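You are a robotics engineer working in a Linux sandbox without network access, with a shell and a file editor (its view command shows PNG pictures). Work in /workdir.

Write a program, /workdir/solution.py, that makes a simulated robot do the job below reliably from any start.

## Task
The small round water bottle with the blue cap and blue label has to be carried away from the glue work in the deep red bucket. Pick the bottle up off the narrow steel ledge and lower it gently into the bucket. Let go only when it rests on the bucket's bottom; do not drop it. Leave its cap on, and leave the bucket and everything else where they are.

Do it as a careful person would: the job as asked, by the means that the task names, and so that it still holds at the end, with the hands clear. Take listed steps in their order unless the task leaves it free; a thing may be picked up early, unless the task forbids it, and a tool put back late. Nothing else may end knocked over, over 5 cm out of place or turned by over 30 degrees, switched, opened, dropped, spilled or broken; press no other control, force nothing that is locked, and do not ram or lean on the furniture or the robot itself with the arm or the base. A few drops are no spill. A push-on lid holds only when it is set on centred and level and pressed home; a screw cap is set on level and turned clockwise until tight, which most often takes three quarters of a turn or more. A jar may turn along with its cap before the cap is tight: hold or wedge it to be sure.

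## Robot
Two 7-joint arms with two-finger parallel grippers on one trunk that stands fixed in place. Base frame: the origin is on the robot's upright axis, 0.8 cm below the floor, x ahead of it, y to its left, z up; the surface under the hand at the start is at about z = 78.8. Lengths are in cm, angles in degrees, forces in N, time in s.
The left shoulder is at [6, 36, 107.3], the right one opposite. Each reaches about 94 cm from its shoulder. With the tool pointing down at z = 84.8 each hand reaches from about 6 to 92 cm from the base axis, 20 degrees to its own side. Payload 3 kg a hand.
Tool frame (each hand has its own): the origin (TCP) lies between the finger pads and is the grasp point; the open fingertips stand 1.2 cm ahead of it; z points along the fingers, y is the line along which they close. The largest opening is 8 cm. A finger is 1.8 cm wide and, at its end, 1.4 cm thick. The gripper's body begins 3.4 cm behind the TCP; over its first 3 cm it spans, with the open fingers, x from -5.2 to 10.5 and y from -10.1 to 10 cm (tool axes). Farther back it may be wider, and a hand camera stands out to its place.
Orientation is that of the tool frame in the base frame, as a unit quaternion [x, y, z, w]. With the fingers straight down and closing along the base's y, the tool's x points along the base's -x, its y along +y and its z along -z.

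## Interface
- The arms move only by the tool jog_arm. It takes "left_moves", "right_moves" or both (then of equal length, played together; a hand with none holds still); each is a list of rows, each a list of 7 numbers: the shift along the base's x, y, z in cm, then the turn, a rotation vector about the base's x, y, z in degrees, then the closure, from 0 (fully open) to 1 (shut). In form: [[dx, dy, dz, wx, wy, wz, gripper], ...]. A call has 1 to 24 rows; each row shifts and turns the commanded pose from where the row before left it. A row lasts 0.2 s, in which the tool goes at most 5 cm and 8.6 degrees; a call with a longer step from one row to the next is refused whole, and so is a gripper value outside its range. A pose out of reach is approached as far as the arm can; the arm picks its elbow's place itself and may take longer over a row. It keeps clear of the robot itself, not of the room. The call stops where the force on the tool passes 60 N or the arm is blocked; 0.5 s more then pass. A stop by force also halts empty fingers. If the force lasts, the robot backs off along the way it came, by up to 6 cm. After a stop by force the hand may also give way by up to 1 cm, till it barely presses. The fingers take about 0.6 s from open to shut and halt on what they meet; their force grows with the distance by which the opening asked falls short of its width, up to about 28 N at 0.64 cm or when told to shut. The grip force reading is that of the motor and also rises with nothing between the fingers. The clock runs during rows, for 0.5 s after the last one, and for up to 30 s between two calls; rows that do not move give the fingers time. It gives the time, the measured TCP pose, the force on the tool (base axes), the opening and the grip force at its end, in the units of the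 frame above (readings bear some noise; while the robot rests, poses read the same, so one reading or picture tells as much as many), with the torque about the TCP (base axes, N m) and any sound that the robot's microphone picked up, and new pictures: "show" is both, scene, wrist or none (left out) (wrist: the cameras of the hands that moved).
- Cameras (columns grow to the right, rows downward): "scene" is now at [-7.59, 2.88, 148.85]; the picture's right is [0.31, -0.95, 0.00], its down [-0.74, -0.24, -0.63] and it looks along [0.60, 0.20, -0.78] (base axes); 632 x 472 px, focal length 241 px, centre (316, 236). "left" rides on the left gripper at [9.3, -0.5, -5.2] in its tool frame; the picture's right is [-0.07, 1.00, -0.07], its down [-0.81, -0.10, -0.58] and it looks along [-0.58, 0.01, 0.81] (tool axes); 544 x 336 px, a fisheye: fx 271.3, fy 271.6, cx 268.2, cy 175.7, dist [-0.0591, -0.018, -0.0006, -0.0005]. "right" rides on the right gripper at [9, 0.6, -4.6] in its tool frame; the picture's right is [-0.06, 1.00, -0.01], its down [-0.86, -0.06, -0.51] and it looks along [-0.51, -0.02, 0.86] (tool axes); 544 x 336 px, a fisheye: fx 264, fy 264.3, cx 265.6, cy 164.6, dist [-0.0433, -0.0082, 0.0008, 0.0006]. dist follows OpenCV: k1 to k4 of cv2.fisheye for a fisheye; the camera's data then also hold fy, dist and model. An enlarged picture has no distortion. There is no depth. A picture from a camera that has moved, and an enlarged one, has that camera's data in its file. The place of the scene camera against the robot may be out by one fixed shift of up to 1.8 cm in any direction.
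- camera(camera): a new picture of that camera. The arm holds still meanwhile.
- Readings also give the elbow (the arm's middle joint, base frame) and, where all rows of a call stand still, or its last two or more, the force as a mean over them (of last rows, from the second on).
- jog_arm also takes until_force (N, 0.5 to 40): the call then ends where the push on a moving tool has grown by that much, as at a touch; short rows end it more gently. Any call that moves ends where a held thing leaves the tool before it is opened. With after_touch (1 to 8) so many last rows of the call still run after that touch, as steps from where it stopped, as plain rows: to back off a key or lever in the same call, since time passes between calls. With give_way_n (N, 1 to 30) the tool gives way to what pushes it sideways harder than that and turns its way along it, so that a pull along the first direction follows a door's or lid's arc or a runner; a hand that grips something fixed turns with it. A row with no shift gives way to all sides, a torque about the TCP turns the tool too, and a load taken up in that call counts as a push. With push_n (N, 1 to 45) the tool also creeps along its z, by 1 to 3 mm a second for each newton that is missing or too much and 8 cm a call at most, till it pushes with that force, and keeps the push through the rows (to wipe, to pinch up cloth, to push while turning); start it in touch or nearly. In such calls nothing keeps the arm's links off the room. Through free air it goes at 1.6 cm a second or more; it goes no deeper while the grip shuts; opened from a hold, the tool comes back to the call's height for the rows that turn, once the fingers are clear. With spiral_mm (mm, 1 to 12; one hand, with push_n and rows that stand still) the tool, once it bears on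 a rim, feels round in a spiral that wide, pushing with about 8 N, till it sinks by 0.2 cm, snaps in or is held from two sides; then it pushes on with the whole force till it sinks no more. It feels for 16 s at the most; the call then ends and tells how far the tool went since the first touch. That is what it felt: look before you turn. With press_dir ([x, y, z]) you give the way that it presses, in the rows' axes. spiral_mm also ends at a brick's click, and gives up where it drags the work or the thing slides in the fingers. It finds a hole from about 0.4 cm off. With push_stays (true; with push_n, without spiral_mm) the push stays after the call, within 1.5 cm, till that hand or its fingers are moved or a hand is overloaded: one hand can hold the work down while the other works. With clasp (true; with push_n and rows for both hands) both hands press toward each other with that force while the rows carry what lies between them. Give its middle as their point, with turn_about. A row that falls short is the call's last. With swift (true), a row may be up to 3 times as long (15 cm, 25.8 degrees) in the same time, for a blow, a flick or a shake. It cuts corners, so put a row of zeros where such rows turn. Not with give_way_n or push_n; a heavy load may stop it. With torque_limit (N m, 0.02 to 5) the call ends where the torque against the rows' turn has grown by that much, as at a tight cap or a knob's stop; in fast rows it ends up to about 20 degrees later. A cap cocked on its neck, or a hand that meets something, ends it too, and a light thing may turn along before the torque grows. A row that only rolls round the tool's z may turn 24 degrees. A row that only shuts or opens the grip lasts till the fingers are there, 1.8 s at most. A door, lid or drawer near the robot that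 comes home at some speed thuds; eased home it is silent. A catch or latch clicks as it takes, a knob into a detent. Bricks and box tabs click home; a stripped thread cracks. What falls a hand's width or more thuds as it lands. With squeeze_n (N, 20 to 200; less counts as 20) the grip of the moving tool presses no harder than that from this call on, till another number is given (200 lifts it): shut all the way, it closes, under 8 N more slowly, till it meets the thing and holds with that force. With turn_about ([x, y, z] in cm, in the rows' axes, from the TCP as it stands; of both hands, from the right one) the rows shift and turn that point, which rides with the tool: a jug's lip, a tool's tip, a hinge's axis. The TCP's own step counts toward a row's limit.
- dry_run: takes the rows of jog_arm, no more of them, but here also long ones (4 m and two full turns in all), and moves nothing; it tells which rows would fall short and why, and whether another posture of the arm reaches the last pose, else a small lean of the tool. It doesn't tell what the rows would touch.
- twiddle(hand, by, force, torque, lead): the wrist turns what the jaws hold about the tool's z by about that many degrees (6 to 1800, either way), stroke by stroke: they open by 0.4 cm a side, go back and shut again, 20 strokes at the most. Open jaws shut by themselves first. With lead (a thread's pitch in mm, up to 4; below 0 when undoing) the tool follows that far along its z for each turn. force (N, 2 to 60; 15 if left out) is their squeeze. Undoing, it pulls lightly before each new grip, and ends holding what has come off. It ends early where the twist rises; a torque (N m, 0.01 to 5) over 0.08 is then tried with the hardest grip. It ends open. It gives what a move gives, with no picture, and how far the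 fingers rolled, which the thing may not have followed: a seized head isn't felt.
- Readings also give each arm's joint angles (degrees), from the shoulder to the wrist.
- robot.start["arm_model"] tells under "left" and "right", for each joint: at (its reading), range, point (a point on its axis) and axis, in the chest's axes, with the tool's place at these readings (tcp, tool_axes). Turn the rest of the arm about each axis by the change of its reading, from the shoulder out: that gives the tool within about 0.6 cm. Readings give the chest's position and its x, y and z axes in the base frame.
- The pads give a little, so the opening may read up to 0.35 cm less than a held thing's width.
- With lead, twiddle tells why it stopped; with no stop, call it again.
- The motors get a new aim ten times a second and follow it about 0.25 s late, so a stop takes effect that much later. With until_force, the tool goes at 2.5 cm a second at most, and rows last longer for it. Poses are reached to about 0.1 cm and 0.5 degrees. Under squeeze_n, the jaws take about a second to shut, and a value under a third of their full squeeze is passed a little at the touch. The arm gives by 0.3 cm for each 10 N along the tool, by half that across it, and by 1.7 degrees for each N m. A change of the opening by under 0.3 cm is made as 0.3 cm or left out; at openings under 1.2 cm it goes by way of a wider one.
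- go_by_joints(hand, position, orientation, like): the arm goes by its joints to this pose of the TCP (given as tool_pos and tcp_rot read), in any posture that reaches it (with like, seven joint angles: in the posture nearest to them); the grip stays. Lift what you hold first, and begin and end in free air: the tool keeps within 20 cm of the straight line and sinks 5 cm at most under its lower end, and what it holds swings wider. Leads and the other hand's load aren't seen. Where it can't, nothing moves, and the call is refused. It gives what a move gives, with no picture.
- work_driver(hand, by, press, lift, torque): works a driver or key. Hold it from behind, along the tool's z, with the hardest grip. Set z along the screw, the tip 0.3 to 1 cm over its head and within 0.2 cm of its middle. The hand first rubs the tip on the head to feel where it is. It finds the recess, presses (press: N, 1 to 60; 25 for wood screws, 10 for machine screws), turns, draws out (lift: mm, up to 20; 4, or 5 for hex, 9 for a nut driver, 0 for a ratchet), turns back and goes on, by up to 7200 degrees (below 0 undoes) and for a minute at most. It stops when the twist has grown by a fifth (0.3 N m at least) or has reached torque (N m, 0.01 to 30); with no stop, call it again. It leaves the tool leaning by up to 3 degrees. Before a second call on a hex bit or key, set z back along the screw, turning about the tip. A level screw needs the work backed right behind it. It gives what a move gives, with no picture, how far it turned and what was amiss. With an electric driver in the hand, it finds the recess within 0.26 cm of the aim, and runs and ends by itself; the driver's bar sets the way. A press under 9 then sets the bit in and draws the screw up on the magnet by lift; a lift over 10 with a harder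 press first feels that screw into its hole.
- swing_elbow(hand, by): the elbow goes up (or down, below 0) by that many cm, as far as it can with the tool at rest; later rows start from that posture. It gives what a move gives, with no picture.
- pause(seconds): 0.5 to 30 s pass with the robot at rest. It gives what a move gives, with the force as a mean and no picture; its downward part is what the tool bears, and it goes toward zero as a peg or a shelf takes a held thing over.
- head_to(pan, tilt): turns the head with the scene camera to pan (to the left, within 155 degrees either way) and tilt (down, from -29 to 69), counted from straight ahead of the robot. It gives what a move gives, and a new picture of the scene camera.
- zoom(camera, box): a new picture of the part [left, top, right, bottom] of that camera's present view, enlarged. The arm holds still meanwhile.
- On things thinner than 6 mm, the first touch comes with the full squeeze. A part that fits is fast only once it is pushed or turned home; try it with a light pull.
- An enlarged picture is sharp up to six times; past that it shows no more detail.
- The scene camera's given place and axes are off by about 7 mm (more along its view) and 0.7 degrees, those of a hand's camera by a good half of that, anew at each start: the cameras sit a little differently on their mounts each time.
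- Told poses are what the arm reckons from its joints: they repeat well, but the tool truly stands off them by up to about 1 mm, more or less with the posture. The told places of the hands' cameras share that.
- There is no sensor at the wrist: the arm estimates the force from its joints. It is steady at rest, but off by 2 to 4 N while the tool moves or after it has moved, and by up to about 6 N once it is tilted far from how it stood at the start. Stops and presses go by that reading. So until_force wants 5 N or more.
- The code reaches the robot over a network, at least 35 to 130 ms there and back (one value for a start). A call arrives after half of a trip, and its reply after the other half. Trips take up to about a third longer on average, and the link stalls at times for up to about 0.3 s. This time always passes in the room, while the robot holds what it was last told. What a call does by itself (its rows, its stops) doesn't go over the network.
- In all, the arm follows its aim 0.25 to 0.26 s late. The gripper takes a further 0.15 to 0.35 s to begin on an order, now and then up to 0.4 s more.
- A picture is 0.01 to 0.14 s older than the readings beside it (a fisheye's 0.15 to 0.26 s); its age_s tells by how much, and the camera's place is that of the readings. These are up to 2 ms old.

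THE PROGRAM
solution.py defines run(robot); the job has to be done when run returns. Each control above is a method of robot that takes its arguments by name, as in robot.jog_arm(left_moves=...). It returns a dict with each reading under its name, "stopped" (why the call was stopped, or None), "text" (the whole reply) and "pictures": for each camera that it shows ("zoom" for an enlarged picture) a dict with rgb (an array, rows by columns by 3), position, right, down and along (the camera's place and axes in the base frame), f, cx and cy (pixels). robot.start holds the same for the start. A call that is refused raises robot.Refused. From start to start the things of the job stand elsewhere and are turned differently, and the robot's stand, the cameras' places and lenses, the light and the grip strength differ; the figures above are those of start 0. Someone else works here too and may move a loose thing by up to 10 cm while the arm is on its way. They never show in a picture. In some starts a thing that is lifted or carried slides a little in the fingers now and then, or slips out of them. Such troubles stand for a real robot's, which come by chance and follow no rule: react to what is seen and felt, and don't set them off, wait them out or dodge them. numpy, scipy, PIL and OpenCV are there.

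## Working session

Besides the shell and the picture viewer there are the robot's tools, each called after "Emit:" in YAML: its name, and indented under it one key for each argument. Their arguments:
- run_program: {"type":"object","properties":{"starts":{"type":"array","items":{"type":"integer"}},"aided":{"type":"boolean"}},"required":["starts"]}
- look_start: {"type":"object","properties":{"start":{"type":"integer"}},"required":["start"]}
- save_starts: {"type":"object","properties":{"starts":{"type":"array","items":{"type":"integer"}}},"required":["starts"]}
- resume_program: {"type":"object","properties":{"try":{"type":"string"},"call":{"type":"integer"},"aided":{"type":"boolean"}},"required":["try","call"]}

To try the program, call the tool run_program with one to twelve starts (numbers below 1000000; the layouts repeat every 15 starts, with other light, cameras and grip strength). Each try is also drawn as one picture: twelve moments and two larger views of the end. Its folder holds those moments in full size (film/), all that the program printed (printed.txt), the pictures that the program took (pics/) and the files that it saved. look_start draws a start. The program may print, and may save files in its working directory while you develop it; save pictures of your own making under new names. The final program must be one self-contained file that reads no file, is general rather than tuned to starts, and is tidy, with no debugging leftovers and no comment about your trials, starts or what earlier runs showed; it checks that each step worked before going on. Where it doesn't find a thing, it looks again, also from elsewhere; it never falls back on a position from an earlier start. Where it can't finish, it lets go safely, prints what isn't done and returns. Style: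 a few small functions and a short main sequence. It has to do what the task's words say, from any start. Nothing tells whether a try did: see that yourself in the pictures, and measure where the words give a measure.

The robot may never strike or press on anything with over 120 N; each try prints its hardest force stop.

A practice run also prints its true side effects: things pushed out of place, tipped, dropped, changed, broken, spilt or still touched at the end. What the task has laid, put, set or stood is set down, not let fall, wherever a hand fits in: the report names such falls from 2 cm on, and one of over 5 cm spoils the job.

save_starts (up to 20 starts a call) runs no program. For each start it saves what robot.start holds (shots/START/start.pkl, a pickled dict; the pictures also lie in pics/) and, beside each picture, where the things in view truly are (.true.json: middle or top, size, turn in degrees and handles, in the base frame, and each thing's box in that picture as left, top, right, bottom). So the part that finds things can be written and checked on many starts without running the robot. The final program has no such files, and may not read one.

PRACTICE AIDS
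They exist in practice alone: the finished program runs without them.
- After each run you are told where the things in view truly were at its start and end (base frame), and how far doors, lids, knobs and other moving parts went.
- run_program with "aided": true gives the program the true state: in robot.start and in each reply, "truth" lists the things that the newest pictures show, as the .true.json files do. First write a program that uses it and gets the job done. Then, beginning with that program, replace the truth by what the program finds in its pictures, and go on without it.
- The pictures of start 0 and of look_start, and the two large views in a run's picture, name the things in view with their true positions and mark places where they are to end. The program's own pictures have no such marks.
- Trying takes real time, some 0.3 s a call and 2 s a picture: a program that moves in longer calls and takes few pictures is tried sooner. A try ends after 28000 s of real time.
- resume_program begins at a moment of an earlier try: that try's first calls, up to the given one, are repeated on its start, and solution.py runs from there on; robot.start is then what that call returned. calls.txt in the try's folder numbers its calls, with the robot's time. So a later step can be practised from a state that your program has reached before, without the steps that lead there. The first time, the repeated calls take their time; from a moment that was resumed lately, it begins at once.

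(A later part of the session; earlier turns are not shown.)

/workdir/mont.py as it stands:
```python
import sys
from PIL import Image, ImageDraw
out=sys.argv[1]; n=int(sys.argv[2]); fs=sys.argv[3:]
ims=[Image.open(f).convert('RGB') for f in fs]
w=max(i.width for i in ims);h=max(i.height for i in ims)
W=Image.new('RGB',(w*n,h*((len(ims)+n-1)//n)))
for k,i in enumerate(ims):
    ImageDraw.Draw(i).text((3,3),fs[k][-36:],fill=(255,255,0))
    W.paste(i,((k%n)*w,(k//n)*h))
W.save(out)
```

View /workdir/m0.png

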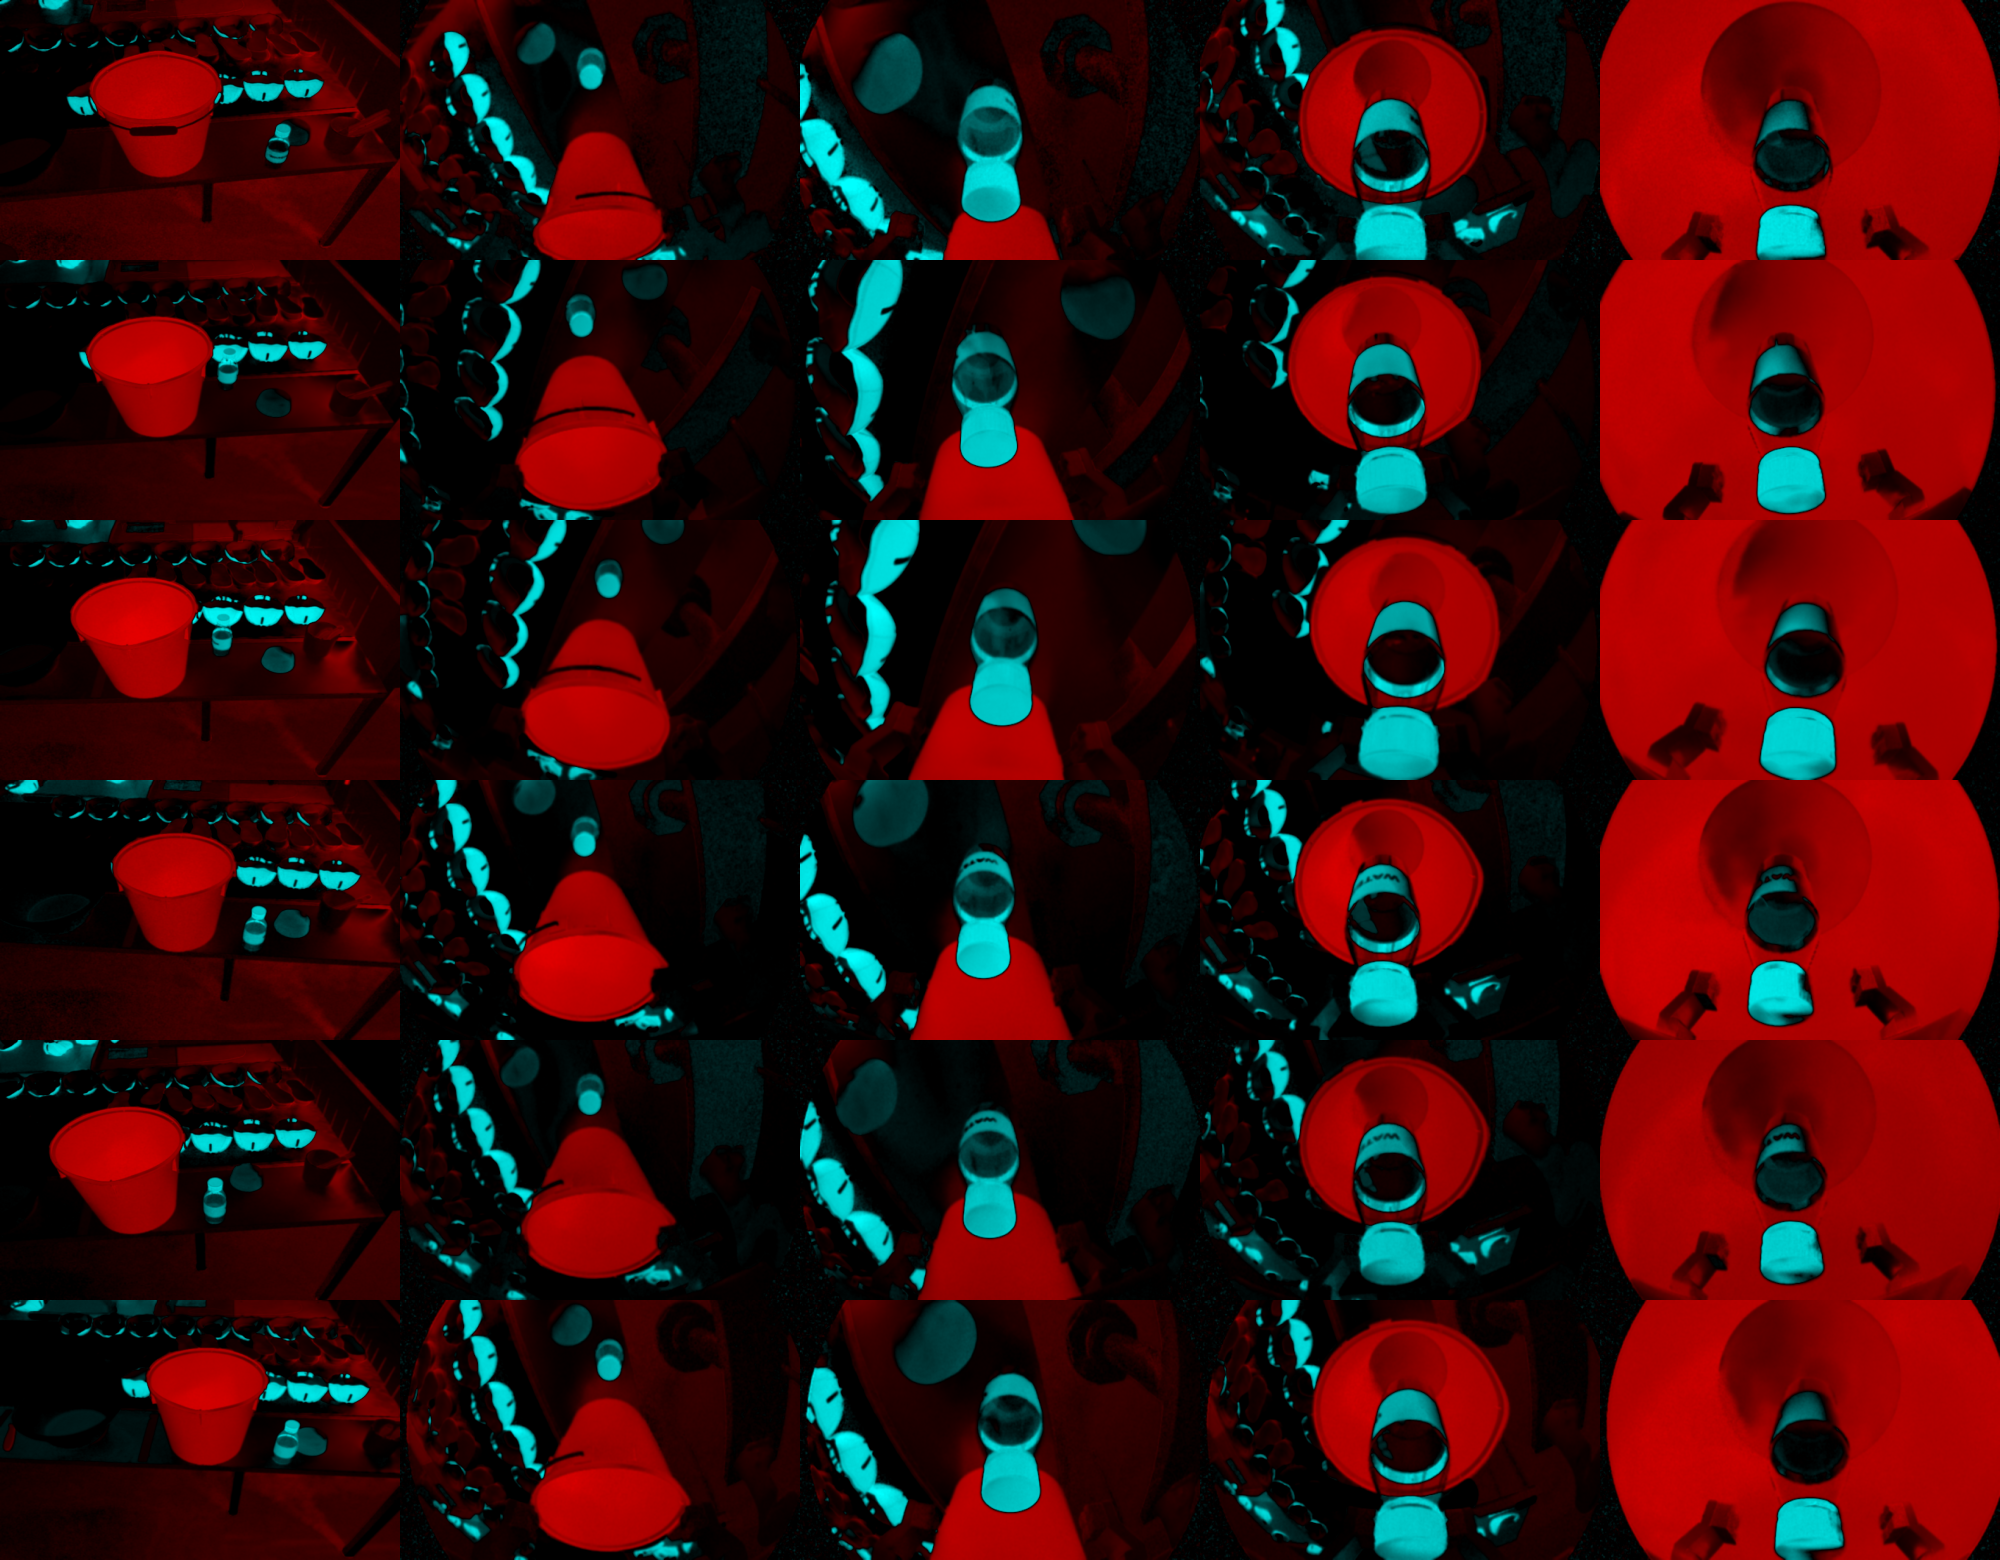

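```bash
cd /workdir; cat > per.py <<'E'
import numpy as np, cv2
from scipy import ndimage
from scipy.optimize import least_squares
UP=np.array([0,0,1.])
def project(pic, pts):
    d = np.asarray(pts, float) - pic['position']
    x, y, z = d @ pic['right'], d @ pic['down'], d @ pic['along']
    if pic.get('model') == 'fisheye':
        r = np.hypot(x, y) + 1e-9
        a = np.minimum(np.arctan2(r, z), 1.4)
        s = a * np.polyval([*pic['dist'][::-1], 1], a * a) / r
    else:
        s = 1 / np.maximum(z, 1e-3)
    return pic['cx'] + pic['f'] * s * x - .5, pic['cy'] + pic.get('fy', pic['f']) * s * y - .5

def purity(pic, ch):
    rgb = cv2.GaussianBlur(pic['rgb'].astype(np.float32), (0, 0), .8)
    other = np.delete(rgb, ch, 2).max(2)
    return (rgb[..., ch] - other) / (rgb.max(2) + 12)

def sample(pic, image, pts):
    u, v = project(pic, pts)
    return ndimage.map_coordinates(image, [v, u], order=1, cval=np.nan)

def edges(pic, image, top, shape, reach, level):
    rt, rb, h = shape
    a = np.linspace(0, 2*np.pi, 72, endpoint=False)
    out = np.c_[np.cos(a), np.sin(a), 0*a]
    normal = out*h - UP*(rt-rb)
    facing = np.sum((pic['position'] - top - out*rt)*normal, 1) > 0
    rad = np.where(facing, rb, rt); dep = np.where(facing, h, 0)
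    t = np.linspace(-reach, reach, 41)
    pts = top - dep[:,None,None]*UP + (rad[:,None]+t)[...,None]*out[:,None]
    v = sample(pic, image, pts)
    drop = np.nan_to_num(np.minimum(v[:, :-4],9) - v[:, 4:])
    inner = np.fmax.accumulate(v,1)[:, :-4]
    k = (drop*(inner>level)).argmax(1); i=np.arange(len(a))
    ok = (drop[i,k] > .08)&(v[i,np.minimum(k+8,40)]<level)
    return (pts[i, k+2]-pic['position'])[ok], rad[ok], dep[ok]

def fit(pics, ch, top, shape, reaches, level, sscale=.02, zs=99):
    ims=[purity(p,ch) for p in pics]
    x=np.r_[top,1.]
    for reach in reaches:
        E=[edges(p,im,x[:3],np.array(shape)*x[3],reach,level) for p,im in zip(pics,ims)]
        def res(x):
            o=[]
            for p,(ray,rad,dep) in zip(pics,E):
                s=(x[2]-dep*x[3]-p['position'][2])/ray[:,2]
                q=p['position']+s[:,None]*ray
                o.append((np.hypot(*(q[:,:2]-x[:2]).T)-rad*x[3])/np.linalg.norm(ray*s[:,None],axis=1)*270)
            return np.concatenate(o)
        def f(x):
            r=res(x)
            return np.r_[np.sign(r)*np.sqrt(np.log1p(r*r)),(x[3]-1)/sscale,(x[2]-top[2])/zs]
        x=least_squares(f,x).x
    r=res(x)
    return x,(abs(r)<1.5).sum()/72/len(pics)
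E
cat > v2.py <<'E'
from per import *
import pickle
from scipy.spatial.transform import Rotation as R
np.set_printoptions(precision=2,suppress=True,linewidth=200,sign=' ',floatmode='fixed')
for s in range(12):
    L={t:(r,T) for t,r,T in pickle.load(open(f'runs/004_start{s}/log.pkl','rb'))}
    T=L['low'][1]; z0=T['small water bottle']['foot_top_z'][0]
    cap=np.r_[T['small water bottle']['centre'][:2],z0+15.13]
    Q=R.from_quat(L['low'][0]['right_tcp_rot']).inv()
    o=f'{s:2d}'
    for tags,ss in [(['high'],.001),(['mid'],.001),(['low'],.001),(['at'],.001),(['high','mid','low','at'],.05)]:
        x,q=fit([L[t][0]['pictures']['right'] for t in tags],2,cap+.2,(1.7,1.7,1.7),[.8,.5,.5],.3,ss)
        o+=f' {Q.apply(x[:3]-cap)} {q:.2f}'
    print(o,round(x[3],3))
for s in range(12):
    L={t:(r,T) for t,r,T in pickle.load(open(f'runs/004_start{s}/log.pkl','rb'))}
    T=L['low'][1]; z0=T['small water bottle']['foot_top_z'][0]
    rim=np.r_[T['red bucket']['centre'][:2],z0+26.5]
    Q=R.from_quat(L['low'][0]['right_tcp_rot']).inv()
    o=f'{s:2d}'
    for tags,ss in [(['head'],.001),(['bview'],.001),(['high'],.001),(['bview2'],.001),(['bview','high'],.05)]:
        x,q=fit([list(L[t][0]['pictures'].values())[0] for t in tags],0,rim+.2,(13.6,9.6,26.5),[3,1.5,1.5],.45,ss)
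        o+=f' {Q.apply(x[:3]-rim)} {q:.2f}'
    print(o,round(x[3],3))
E
python3 v2.py
cat > v3.py <<'E'
from per import *
import json
from PIL import Image
def load(f):
    p={k:(np.array(v) if isinstance(v,list) else v) for k,v in json.load(open(f+'.json')).items()}
    p['rgb']=np.array(Image.open(f+'.png').convert('RGB')); return p
a=np.linspace(0,2*np.pi,40)
for f,out in [('001_zoom','a'),('017_zoom','b'),('002_zoom','c')]:
    p=load('runs/002_start0/pics/'+f); im=p['rgb'].copy()
    for c,r,h in [((46.2,-17.9),2.8,0),((46.2,-17.9),2.8,3.5),((46.2,-17.9),2.8,8),((46.2,-17.9),1.7,13.4),((46.2,-17.9),1.7,15.1),((51.5,10.9),13.6,26.5),((51.5,10.9),9.6,0)]:
        u,v=project(p,np.c_[c[0]+r*np.cos(a),c[1]+r*np.sin(a),0*a+78.8+h])
        for x,y in zip(u,v): cv2.circle(im,(int(np.clip(x,-1e4,1e4)),int(np.clip(y,-1e4,1e4))),1,(0,255,0),-1)
    Image.fromarray(im).save(out+'.png')
E
python3 v3.py; python3 mont.py m0.png 3 a.png b.png c.png
```

```text
 0 [ 0.23  0.04 -1.39] 0.64 [ 0.09 -0.08 -0.57] 0.96 [ 0.36 -0.01 -0.50] 0.76 [ 0.24  0.06  0.06] 0.50 [-0.29 -0.05  0.20] 0.56 1.052
 1 [ 1.22  0.26 -2.09] 0.93 [ 0.90  0.29 -1.16] 0.97 [ 0.81  0.19 -0.77] 0.81 [ 0.74  0.28 -0.50] 0.42 [ 0.63  0.27 -0.52] 0.64 1.03
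 2 [-0.34 -0.01 -1.13] 0.72 [-0.40  0.06 -0.42] 0.94 [-0.41  0.04  0.22] 0.69 [-0.26  0.07  0.33] 0.58 [-0.87  0.03  0.66] 0.68 1.056
 3 [ 1.52  0.21 -3.12] 0.60 [ 1.08  0.17 -1.46] 0.90 [ 1.04  0.17 -0.76] 0.79 [ 1.20  0.25 -0.63] 0.44 [ 0.70  0.20 -0.43] 0.61 1.05
 4 [ 0.96  0.13 -1.46] 0.78 [ 0.67  0.17 -0.68] 1.00 [ 0.68  0.11 -0.06] 0.78 [ 0.97  0.16 -0.07] 0.51 [ 0.37  0.12  0.23] 0.65 1.029
 5 [ 0.31  0.18 -0.78] 0.83 [ 0.33  0.28 -0.59] 0.93 [ 0.27  0.24  0.25] 0.86 [ 0.45  0.20  0.44] 0.57 [-0.24  0.21  0.81] 0.75 1.044
 6 [ 1.23 -0.01 -2.69] 0.62 [ 0.70  0.01 -1.34] 1.00 [ 0.65  0.02 -0.54] 0.88 [ 0.85 -0.06 -0.48] 0.57 [ 0.37  0.02 -0.26] 0.67 1.038
 7 [ 0.66  0.34 -1.69] 0.79 [ 0.36  0.05 -0.76] 0.96 [ 0.34  0.11  0.01] 0.78 [ 0.41  0.07  0.09] 0.62 [ 0.02  0.09  0.30] 0.56 1.03
 8 [ 0.02  0.04 -2.04] 0.62 [-0.28 -0.00 -0.84] 0.96 [-0.22 -0.03 -0.17] 0.69 [ 0.03  0.04 -0.05] 0.60 [-0.79 -0.01  0.36] 0.61 1.065
 9 [ 0.49 -0.20 -1.43] 0.88 [ 0.02 -0.29 -0.72] 1.00 [ 0.08 -0.05 -0.53] 0.67 [ 0.44 -0.12 -0.13] 0.49 [-0.37 -0.06  0.16] 0.41 1.021
10 [ 0.93  0.25 -1.10] 0.93 [ 0.61  0.20 -0.46] 1.00 [ 0.65  0.24 -0.19] 0.82 [ 0.71  0.23  0.05] 0.60 [ 0.31  0.23  0.25] 0.69 1.015
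11 [ 1.27  0.06 -2.67] 0.65 [ 0.83  0.02 -1.37] 0.97 [ 0.91  0.05 -0.72] 0.68 [ 1.03  0.06 -0.56] 0.39 [ 0.38  0.05 -0.22] 0.67 1.049
 0 [ 1.52  0.29 -1.88] 0.89 [ 0.35 -0.20 -0.36] 0.65 [ 0.73 -0.37 -0.43] 0.57 [ 0.10 -0.09 -0.40] 0.60 [ 0.16 -0.24 -0.09] 0.62 1.015
 1 [-0.31 -0.14 -1.05] 0.86 [ 0.82  0.41 -0.73] 0.79 [ 1.77  0.31 -0.61] 0.64 [ 0.62  0.23 -0.82] 0.61 [ 0.05  0.36  0.38] 0.67 1.052
 2 [ 0.34  1.75 -1.40] 0.88 [-0.43  0.16  0.38] 0.68 [ 0.03 -0.07  0.40] 0.62 [-0.62  0.15  0.13] 0.56 [-0.71  0.09  0.83] 0.58 1.023
 3 [ 0.20  2.97 -0.34] 0.83 [ 1.13  0.31 -0.65] 0.57 [ 1.70  0.44 -0.65] 0.62 [ 0.87  0.43 -1.02] 0.47 [ 0.67  0.34  0.02] 0.60 1.034
 4 [ 1.15  0.56  0.03] 0.81 [ 0.66  0.33 -0.19] 0.82 [ 1.55 -0.20 -0.09] 0.62 [ 0.53  0.33 -0.10] 0.68 [-0.16  0.20  0.97] 0.53 1.046
 5 [-0.90  2.27 -1.12] 0.92 [ 0.19  0.28  0.45] 0.76 [ 0.80  0.13  0.37] 0.68 [ 0.01  0.48  0.38] 0.57 [-0.17  0.22  1.02] 0.68 1.026
 6 [-0.07 -0.21 -0.60] 0.86 [ 0.56  0.24 -0.53] 0.76 [ 1.65  0.25 -0.47] 0.67 [ 0.44  0.21 -0.47] 0.53 [-0.19  0.28  0.60] 0.71 1.058
 7 [ 1.86  0.71 -2.16] 0.83 [ 0.12  0.20  0.06] 0.76 [ 1.00  0.47 -0.03] 0.69 [ 0.17  0.24 -0.04] 0.62 [-0.54  0.33  0.97] 0.65 1.047
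 8 [ 2.06  2.65 -0.31] 0.88 [-0.11  0.13 -0.08] 0.72 [ 0.25 -0.01 -0.14] 0.60 [-0.25  0.24 -0.28] 0.60 [-0.35  0.08  0.27] 0.62 1.018
 9 [-0.81  2.15 -2.22] 0.83 [ 0.09 -0.12 -0.27] 0.81 [ 0.97 -0.27 -0.31] 0.60 [-0.49 -0.15 -0.26] 0.61 [-0.66 -0.21  0.82] 0.58 1.058
10 [-0.31  2.24 -1.40] 0.89 [ 0.70  0.09  0.18] 0.75 [ 1.52  0.15  0.12] 0.68 [ 0.56  0.31 -0.02] 0.62 [ 0.14  0.15  0.97] 0.72 1.04
11 [ 0.95  0.12 -0.87] 0.85 [ 0.75  0.26 -0.87] 0.76 [ 1.51  0.02 -0.74] 0.69 [ 0.68  0.38 -0.69] 0.65 [ 0.12  0.21  0.02] 0.66 1.046
```

View /workdir/m0.png

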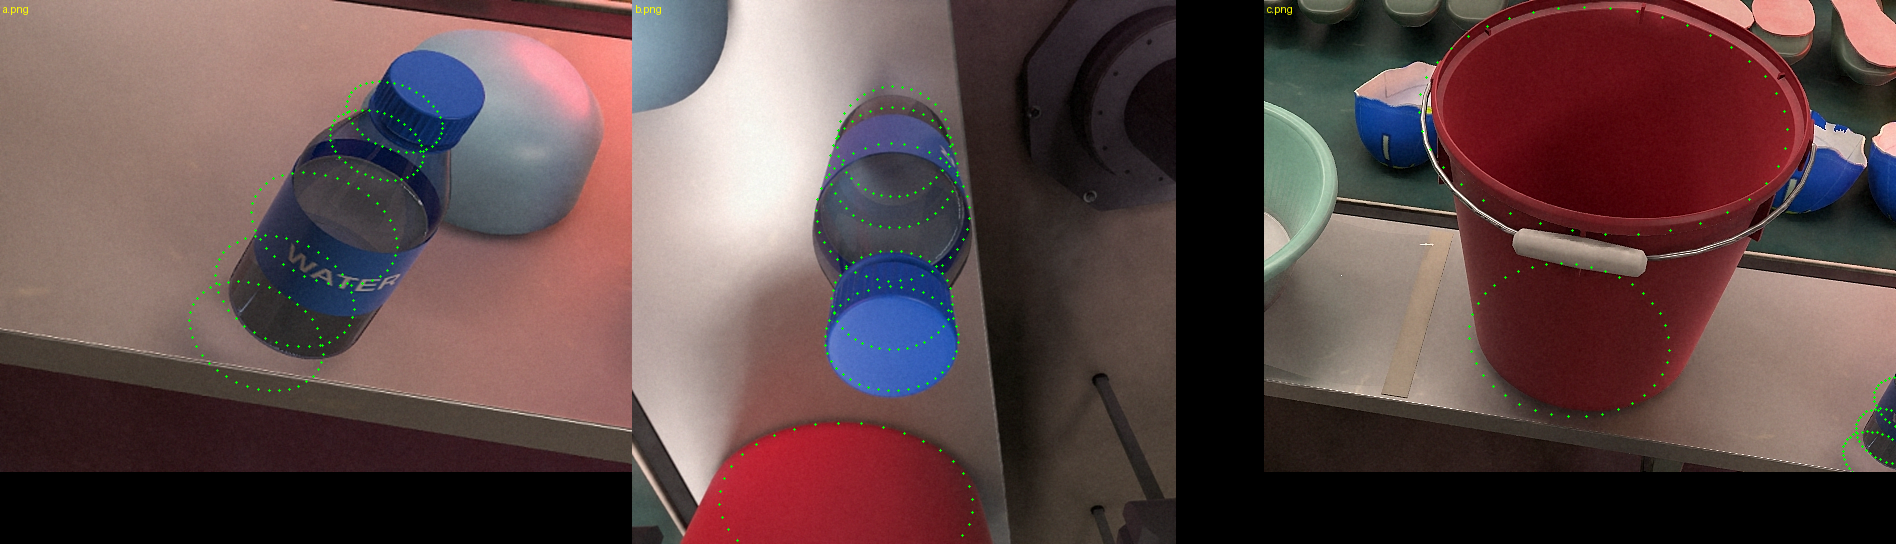

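```bash
cd /workdir; cat > solution.py <<'E'
import numpy as np, pickle
from scipy.spatial.transform import Rotation as R
def project(pic, pts):
    d = np.asarray(pts, float) - pic['position']
    x, y, z = d @ pic['right'], d @ pic['down'], d @ pic['along']
    r = np.hypot(x, y) + 1e-9
    a = np.minimum(np.arctan2(r, z), 1.4)
    s = a * np.polyval([*pic['dist'][::-1], 1], a * a) / r
    return pic['cx'] + pic['f'] * s * x - .5, pic['cy'] + pic.get('fy', pic['f']) * s * y - .5
def run(robot):
    st=robot.start
    T={}; log=[]
    def note(r,tag):
        for t in r.get('truth',[]): T[t['name']]=t
        log.append((tag,r,dict(T)))
        if r['stopped']: print(tag,r['stopped'])
    note(st,'start'); cur=[st]
    def move(tag,pos,yaw,lean=0,g=0,step=3,hand='right',zoom=None):
        s=cur[0]
        d=np.array(pos)-s[hand+'_tool_pos']
        w=((R.from_euler('ZY',[yaw,lean],degrees=True)*R.from_quat([0,1,0,0]))*R.from_quat(s[hand+'_tcp_rot']).inv()).as_rotvec(degrees=True)
        n=min(24,int(max(np.linalg.norm(d)/step,np.linalg.norm(w)/8))+1)
        r=cur[0]=robot.jog_arm(**{hand+'_moves':[[*(d/n),*(w/n),g]]*n})
        if r['stopped'] or np.linalg.norm(np.array(pos)-r[hand+'_tool_pos'])>.5: print(tag,r['stopped'],pos,r[hand+'_tool_pos'])
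        if hand=='left': return
        c=robot.camera(camera='right'); c={**r,**c}; note(c,tag)
        if zoom is not None:
            p=c['pictures']['right']; u,v=project(p,zoom); h=max(45,4*p['f']/np.linalg.norm(zoom-p['position']))
            try: note({**r,**robot.zoom(camera='right',box=[int(u-h),int(v-h),int(u+h),int(v+h)])},tag+'z')
            except robot.Refused as e: print(tag,e)
    z0=T['small water bottle']['foot_top_z'][0]
    b=np.r_[T['small water bottle']['centre'][:2],z0+15.1]; k=np.r_[T['red bucket']['centre'][:2],z0+26.5]
    note(robot.head_to(pan=0,tilt=46),'head')
    move('left',[35,50,130],0,hand='left')
    d=(k-b)*[1,1,0]; d/=np.linalg.norm(d); yaw=np.degrees(np.arctan2(d[1],d[0])); up=np.array([0,0,1.])
    Y=lambda a:R.from_euler('y',a,degrees=True)
    move('A',b+20*up,0,zoom=b)
    move('C',b+Y(20).apply(20*up),0,20,zoom=b)
    move('B',b+Y(-25).apply(20*up),0,-25,zoom=b)
    move('E',b+[-14,0,18],0,zoom=b)
    move('D',b+20*up,90,zoom=b)
    move('bview',k-7*d+17.5*up,yaw)
    move('over',k+.7*d+12*up,yaw)
    move('high',b+25*up,yaw)
    move('low',b+3.5*up,yaw,zoom=b)
    move('at',b-1.1*up,yaw,zoom=b)
    move('high2',b+25*up,yaw)
    pickle.dump(log,open('log.pkl','wb'))
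E
cp solution.py aided2.py
```

```text
(no output)
```

Emit:
run_program:
  starts: [12,13,14,15,17,18,3,8]
  aided: true

```text
start 12: the program ran to its end; ended at 25 s after 31 calls; force stops 0; side effects: none; picture: runs/005_start12/film.png
truly, at the start (base frame, cm): small water bottle middle [59.4, -13.1, 84.5], turned -152.0 degrees; red bucket middle [54.5, 8.7, 90.3], turned 86.0 degrees; red bucket handle middle [67.7, 7.8, 100.9], turned to 93.0 degrees (shut 93.0, open -93.0); screw cap middle [59.4, -13.1, 91.4], turned -152.0 degrees
truly, at the end (base frame, cm): small water bottle middle [59.4, -13.1, 84.5], turned -152.0 degrees; red bucket middle [54.5, 8.7, 90.3], turned 86.0 degrees; screw cap middle [59.4, -13.1, 91.4], turned -152.0 degrees; red bucket handle middle [67.7, 7.8, 100.9], turned to 93.0 degrees (shut 93.0, open -93.0); small blue bowl middle [57.3, -27.3, 79.5], turned 110.0 degrees; brush in the cup middle [45.7, -35.8, 85.3], turned -42.0 degrees; glued upper middle [79.0, -14.7, 78.6]; brush in the cup middle [44.0, -38.0, 85.4], turned -43.0 degrees
truly, parts that move: red bucket handle turns from 93 (shut) to -93 (open) degrees: 93 at the start, 93 to 93 on the way, 93 at the end; ninth entry curtain strip turns from 0 (shut) to 60 (open) degrees: -0 at the start, -0 to -0 on the way, -0 at the end
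at 449 is not a number from 0 to 336

start 13: the program ran to its end; ended at 26 s after 31 calls; force stops 0; side effects: none; picture: runs/005_start13/film.png
truly, at the start (base frame, cm): small water bottle middle [50.9, -7.0, 86.1], turned -43.0 degrees; red bucket middle [51.1, 14.0, 91.9], turned 87.0 degrees; screw cap middle [50.9, -7.0, 93.0], turned -43.0 degrees; red bucket handle middle [64.4, 13.2, 102.5], turned to 93.0 degrees (shut 93.0, open -93.0)
truly, at the end (base frame, cm): small water bottle middle [50.9, -7.0, 86.1], turned -43.0 degrees; red bucket middle [51.1, 14.0, 91.9], turned 87.0 degrees; screw cap middle [50.9, -7.0, 93.0], turned -43.0 degrees; red bucket handle middle [64.4, 13.2, 102.5], turned to 93.0 degrees (shut 93.0, open -93.0); small blue bowl middle [56.5, -22.8, 81.0], turned 75.0 degrees; brush in the cup middle [42.5, -31.1, 86.9], turned 47.0 degrees; brush in the cup middle [44.7, -33.0, 87.0], turned 46.0 degrees; brush cup middle [45.3, -30.1, 82.9], turned 137.0 degrees
truly, parts that move: red bucket handle turns from 93 (shut) to -93 (open) degrees: 93 at the start, 93 to 93 on the way, 93 at the end
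at 410 is not a number from 0 to 336

start 14: the program ran to its end; ended at 25 s after 31 calls; force stops 0; side effects: none; picture: runs/005_start14/film.png
truly, at the start (base frame, cm): small water bottle middle [42.0, -3.3, 84.4], turned 62.0 degrees; red bucket middle [45.9, 19.1, 90.3], turned 94.0 degrees; red bucket handle middle [59.2, 20.0, 100.8], turned to 93.0 degrees (shut 93.0, open -93.0); screw cap middle [42.0, -3.3, 91.4], turned 62.0 degrees
truly, at the end (base frame, cm): 
truly, parts that move: red bucket handle turns from 93 (shut) to -93 (open) degrees: 93 at the start, 93 to 93 on the way, 93 at the end
at 399 is not a number from 0 to 336

start 15: the program ran to its end; ended at 28 s after 31 calls; force stops 0; side effects: none; picture: runs/005_start15/film.png
truly, at the start (base frame, cm): small water bottle middle [46.2, -17.9, 86.2], turned -91.0 degrees; red bucket middle [51.5, 10.9, 92.0], turned -87.0 degrees; red bucket handle middle [38.3, 10.3, 102.6], turned to 93.0 degrees (shut 93.0, open -93.0); screw cap middle [46.2, -17.9, 93.1], turned -91.0 degrees
truly, at the end (base frame, cm): small water bottle middle [46.2, -17.9, 86.2], turned -91.0 degrees; red bucket middle [51.5, 10.9, 92.0], turned -87.0 degrees; screw cap middle [46.2, -17.9, 93.1], turned -91.0 degrees; red bucket handle middle [38.3, 10.3, 102.6], turned to 93.0 degrees (shut 93.0, open -93.0); brush in the cup middle [50.8, -38.8, 87.0], turned 66.0 degrees; brush in the cup middle [53.5, -39.8, 87.1], turned 65.0 degrees; small blue bowl middle [57.8, -25.3, 81.3], turned 107.0 degrees; brush cup middle [53.1, -36.9, 83.0], turned 157.0 degrees
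truly, parts that move: red bucket handle turns from 93 (shut) to -93 (open) degrees: 93 at the start, 93 to 93 on the way, 93 at the end; ninth entry curtain strip turns from 0 (shut) to 60 (open) degrees: -0 at the start, -0 to -0 on the way, -0 at the end
at 442 is not a number from 0 to 336

start 17: the program ran to its end; ended at 27 s after 31 calls; force stops 0; side effects: none; picture: runs/005_start17/film.png
truly, at the start (base frame, cm): small water bottle middle [65.5, -7.0, 84.4], turned 132.0 degrees; red bucket middle [54.0, 12.4, 90.3], turned 94.0 degrees; red bucket handle middle [67.2, 13.3, 100.8], turned to 93.0 degrees (shut 93.0, open -93.0); screw cap middle [65.5, -7.0, 91.4], turned 132.0 degrees
truly, at the end (base frame, cm): small water bottle middle [65.5, -7.0, 84.4], turned 132.0 degrees; red bucket middle [54.0, 12.4, 90.3], turned 94.0 degrees; screw cap middle [65.5, -7.0, 91.4], turned 132.0 degrees; red bucket handle middle [67.2, 13.3, 100.8], turned to 93.0 degrees (shut 93.0, open -93.0); small blue bowl middle [56.1, -19.9, 79.5], turned 117.0 degrees; glued upper middle [82.4, -8.4, 78.5]; glued upper middle [81.5, 5.2, 78.5]; glued upper middle [83.3, -21.8, 78.5]
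truly, parts that move: red bucket handle turns from 93 (shut) to -93 (open) degrees: 93 at the start, 93 to 93 on the way, 93 at the end
C None [ 72.34040287  -7.         110.89385242] [70.52, -7.02, 111.22]
at 431 is not a number from 0 to 336

start 18: the program ran to its end; ended at 27 s after 31 calls; force stops 0; side effects: none; picture: runs/005_start18/film.png
truly, at the start (base frame, cm): small water bottle middle [63.8, -5.0, 85.4], turned -159.0 degrees; red bucket middle [54.7, 15.9, 91.2], turned 91.0 degrees; red bucket handle middle [68.0, 16.1, 101.8], turned to 93.0 degrees (shut 93.0, open -93.0)
truly, at the end (base frame, cm): small water bottle middle [63.8, -5.0, 85.4], turned -159.0 degrees; red bucket middle [54.7, 15.9, 91.2], turned 91.0 degrees; screw cap middle [63.8, -5.0, 92.3], turned -159.0 degrees; red bucket handle middle [68.0, 16.1, 101.8], turned to 93.0 degrees (shut 93.0, open -93.0); small blue bowl middle [58.7, -21.2, 80.4], turned 99.0 degrees; brush in the cup middle [62.1, -32.1, 86.2], turned -5.0 degrees; glued upper middle [82.1, -6.3, 79.5]; brush in the cup middle [62.0, -34.9, 86.3], turned -6.0 degrees; glued upper middle [81.8, 7.3, 79.5]
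truly, parts that move: red bucket handle turns from 93 (shut) to -93 (open) degrees: 93 at the start, 93 to 93 on the way, 93 at the end
C None [ 70.64040287  -5.         111.89385242] [69.04, -5.0, 112.1]
at 430 is not a number from 0 to 336

start 3: the program ran to its end; ended at 26 s after 31 calls; force stops 0; side effects: none; picture: runs/005_start3/film.png
truly, at the start (base frame, cm): small water bottle middle [63.8, -5.0, 85.4], turned -159.0 degrees; red bucket middle [54.7, 15.9, 91.2], turned 91.0 degrees; red bucket handle middle [68.0, 16.1, 101.8], turned to 93.0 degrees (shut 93.0, open -93.0); screw cap middle [63.8, -5.0, 92.3], turned -159.0 degrees
truly, at the end (base frame, cm): small water bottle middle [63.8, -5.0, 85.4], turned -159.0 degrees; red bucket middle [54.7, 15.9, 91.2], turned 91.0 degrees; screw cap middle [63.8, -5.0, 92.3], turned -159.0 degrees; red bucket handle middle [68.0, 16.1, 101.8], turned to 93.0 degrees (shut 93.0, open -93.0); small blue bowl middle [58.7, -21.2, 80.4], turned 99.0 degrees; brush in the cup middle [62.1, -32.1, 86.2], turned -5.0 degrees; glued upper middle [82.1, -6.3, 79.5]; brush in the cup middle [62.0, -34.9, 86.3], turned -6.0 degrees; glued upper middle [81.8, 7.3, 79.5]
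truly, parts that move: red bucket handle turns from 93 (shut) to -93 (open) degrees: 93 at the start, 93 to 93 on the way, 93 at the end
C None [ 70.64040287  -5.         111.89385242] [68.95, -5.02, 112.21]
at 424 is not a number from 0 to 336

start 8: the program ran to its end; ended at 27 s after 31 calls; force stops 0; side effects: none; picture: runs/005_start8/film.png
truly, at the start (base frame, cm): small water bottle middle [45.0, -2.3, 86.2], turned 18.0 degrees; red bucket middle [49.4, 18.4, 92.1], turned 95.0 degrees; red bucket handle middle [62.6, 19.5, 102.7], turned to 93.0 degrees (shut 93.0, open -93.0); screw cap middle [45.0, -2.3, 93.2], turned 18.0 degrees
truly, at the end (base frame, cm): small water bottle middle [45.0, -2.3, 86.2], turned 18.0 degrees; red bucket middle [49.4, 18.4, 92.1], turned 95.0 degrees; screw cap middle [45.0, -2.3, 93.2], turned 18.0 degrees; red bucket handle middle [62.6, 19.5, 102.7], turned to 93.0 degrees (shut 93.0, open -93.0); small blue bowl middle [59.7, -11.8, 81.2], turned 57.0 degrees
truly, parts that move: red bucket handle turns from 93 (shut) to -93 (open) degrees: 93 at the start, 93 to 93 on the way, 93 at the end
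at 408 is not a number from 0 to 336
```

```bash
cd /workdir; cat > v4.py <<'E'
from per import *
import pickle,glob
from PIL import Image
from scipy.spatial.transform import Rotation as R
np.set_printoptions(precision=2,suppress=True,linewidth=200,sign=' ',floatmode='fixed')
def corr(p,m):
    A=np.array([p['right'],p['down'],p['along']])
    B=R.from_rotvec(m[3:]@A,degrees=True).apply(A)
    return {**p,'position':p['position']+m[:3]@A,'right':B[0],'down':B[1],'along':B[2]}
CAP=(1.7,1.7,1.6)
rows=[]
for f in sorted(glob.glob('runs/005_*/log.pkl')):
    L={t:(r,T) for t,r,T in pickle.load(open(f,'rb'))}
    P=lambda t:list(L[t][0]['pictures'].values())[0]
    T=L['low'][1]; z0=T['small water bottle']['foot_top_z'][0]
    cap=np.r_[T['small water bottle']['centre'][:2],z0+15.13]
    Q=R.from_quat(L['low'][0]['right_tcp_rot']).inv()
    for suf in ['','z']:
        pics=[P(t+suf) for t in 'ACBED']
        F=[fit([p],2,cap,CAP,[1.,.5,.3],.3,.001) for p in pics]
        def res(x):
            o=[]
            for p,(e,q) in zip(pics,F):
                o+=list((np.array(project(corr(p,x[3:]),x[:3]))-project(p,e[:3]))/p['f']/.002)
            return np.r_[o,x[3:6]/.3,x[6:]/.3]
        s=least_squares(res,np.r_[cap,np.zeros(6)]); x=s.x
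        e,q=fit([corr(P('low'+suf),x[3:])],2,x[:3],CAP,[.8,.4,.3],.3,.03,.01)
        print(f[9:16],suf or ' ',Q.apply(x[:3]-cap),x[3:],'res %.1f'%abs(s.fun[:10]).max(),np.array([q for _,q in F]),'low',Q.apply(e[:3]-cap),'%.3f %.2f'%(e[3],q))
    row=[]
    for p,(e,q) in zip(pics+[P('lowz')],F+[fit([P('lowz')],2,cap,CAP,[1.,.5,.3],.3,.001)]):
        im=p['rgb'].copy(); a=np.linspace(0,2*np.pi,40)
        for h in [0,CAP[2]]:
            u,v=project(p,np.c_[e[0]+1.7*np.cos(a),e[1]+1.7*np.sin(a),0*a+e[2]-h])
            for xx,y in zip(u,v): cv2.circle(im,(round(xx),round(y)),2,(0,255,0),-1)
        row.append(cv2.resize(im[100:-100,100:-100],(300,300),interpolation=cv2.INTER_AREA))
    rows.append(np.hstack(row))
Image.fromarray(np.vstack(rows[:3])).save('m0.png')
E
python3 v4.py
```

```text
start12   [-0.01 -0.32 -0.15] [-0.04 -0.18  0.19  0.12  0.15 -0.45] res 1.9 [ 0.53  0.56  0.31  0.26  0.61] low [-0.09 -0.15 -0.15] 1.043 0.61
start12 z [-0.06 -0.26  0.08] [ 0.01 -0.21  0.34  0.18  0.08 -0.23] res 1.6 [ 1.00  1.00  0.49  0.49  1.00] low [-0.33 -0.07  0.08] 1.049 0.69
start13   [ 0.06 -0.03  0.02] [ 0.19  0.00  0.03  0.01  0.15 -0.10] res 2.6 [ 0.00  0.28  0.67  0.53  0.61] low [ 0.31  0.04  0.02] 1.033 0.64
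start13 z [-0.04  0.02  0.20] [ 0.22  0.01  0.07  0.01  0.17 -0.10] res 0.6 [ 0.97  1.00  0.83  0.82  1.00] low [ 0.10  0.06  0.20] 1.041 0.74
start14   [ 0.02  0.04 -0.11] [ 0.00 -0.26  0.79  0.31  0.04 -0.04] res 2.7 [ 0.00  0.03  0.12  0.00  0.57] low [ 0.77  0.11 -0.11] 0.934 0.74
start14 z [-0.00 -0.06 -0.13] [-0.07 -0.02 -0.24 -0.03  0.10 -0.23] res 0.8 [ 1.00  1.00  0.83  0.83  1.00] low [ 0.01  0.10 -0.13] 1.044 0.72
start15   [-0.05 -0.02  0.03] [ 0.01 -0.17  0.04  0.10 -0.05  0.11] res 1.0 [ 0.00  0.68  0.54  0.36  0.61] low [-0.10 -0.01  0.02] 1.059 0.65
start15 z [-0.05 -0.02  0.13] [ 0.01 -0.17 -0.02  0.10 -0.06  0.13] res 0.6 [ 1.00  1.00  0.81  0.85  1.00] low [-0.23 -0.01  0.13] 1.076 0.78
start17   [ 0.15 -0.02 -0.07] [-0.37 -0.03 -0.66 -0.16 -0.20 -0.04] res 2.4 [ 0.38  0.75  0.15  0.06  0.61] low [-0.01 -0.05 -0.07] 1.067 0.57
start17 z [ 0.02  0.06  0.76] [-0.32 -0.25  0.14  0.16 -0.08 -0.20] res 2.6 [ 0.99  1.00  0.32  0.33  1.00] low [-0.12  0.09  0.76] 1.051 0.76
start18   [ 0.02  0.04  0.60] [ 0.13 -0.47  0.38  0.36  0.14 -0.10] res 3.8 [ 0.44  0.51  0.22  0.06  0.33] low [-0.93 -0.05  0.59] 1.073 0.67
start18 z [ 0.04  0.02  0.50] [ 0.19 -0.26 -0.41  0.05  0.04  0.08] res 1.1 [ 1.00  0.97  0.35  0.26  1.00] low [-1.13 -0.14  0.50] 1.120 0.35
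start3/   [ 0.06 -0.03 -0.29] [-0.22  0.52  0.45 -0.18 -0.03 -0.16] res 2.4 [ 0.11  0.22  0.26  0.24  0.33] low [-0.26  0.04 -0.29] 1.052 0.68
start3/ z [ 0.05 -0.04  0.24] [-0.23  0.33  0.70 -0.05 -0.01 -0.23] res 0.8 [ 0.97  0.92  0.50  0.40  1.00] low [-0.28  0.03  0.23] 1.076 0.64
start8/   [ 0.24  0.16  0.79] [ 0.15 -0.92  0.60  0.60 -0.31  0.98] res 24.9 [ 0.00  0.08  0.04  0.00  0.56] low [ 0.41  0.18  0.79] 1.002 0.64
start8/ z [-0.05 -0.00  0.08] [-0.00 -0.40 -0.48  0.11 -0.08  0.14] res 0.9 [ 1.00  1.00  0.85  0.85  1.00] low [-0.01  0.01  0.08] 1.050 0.78
```

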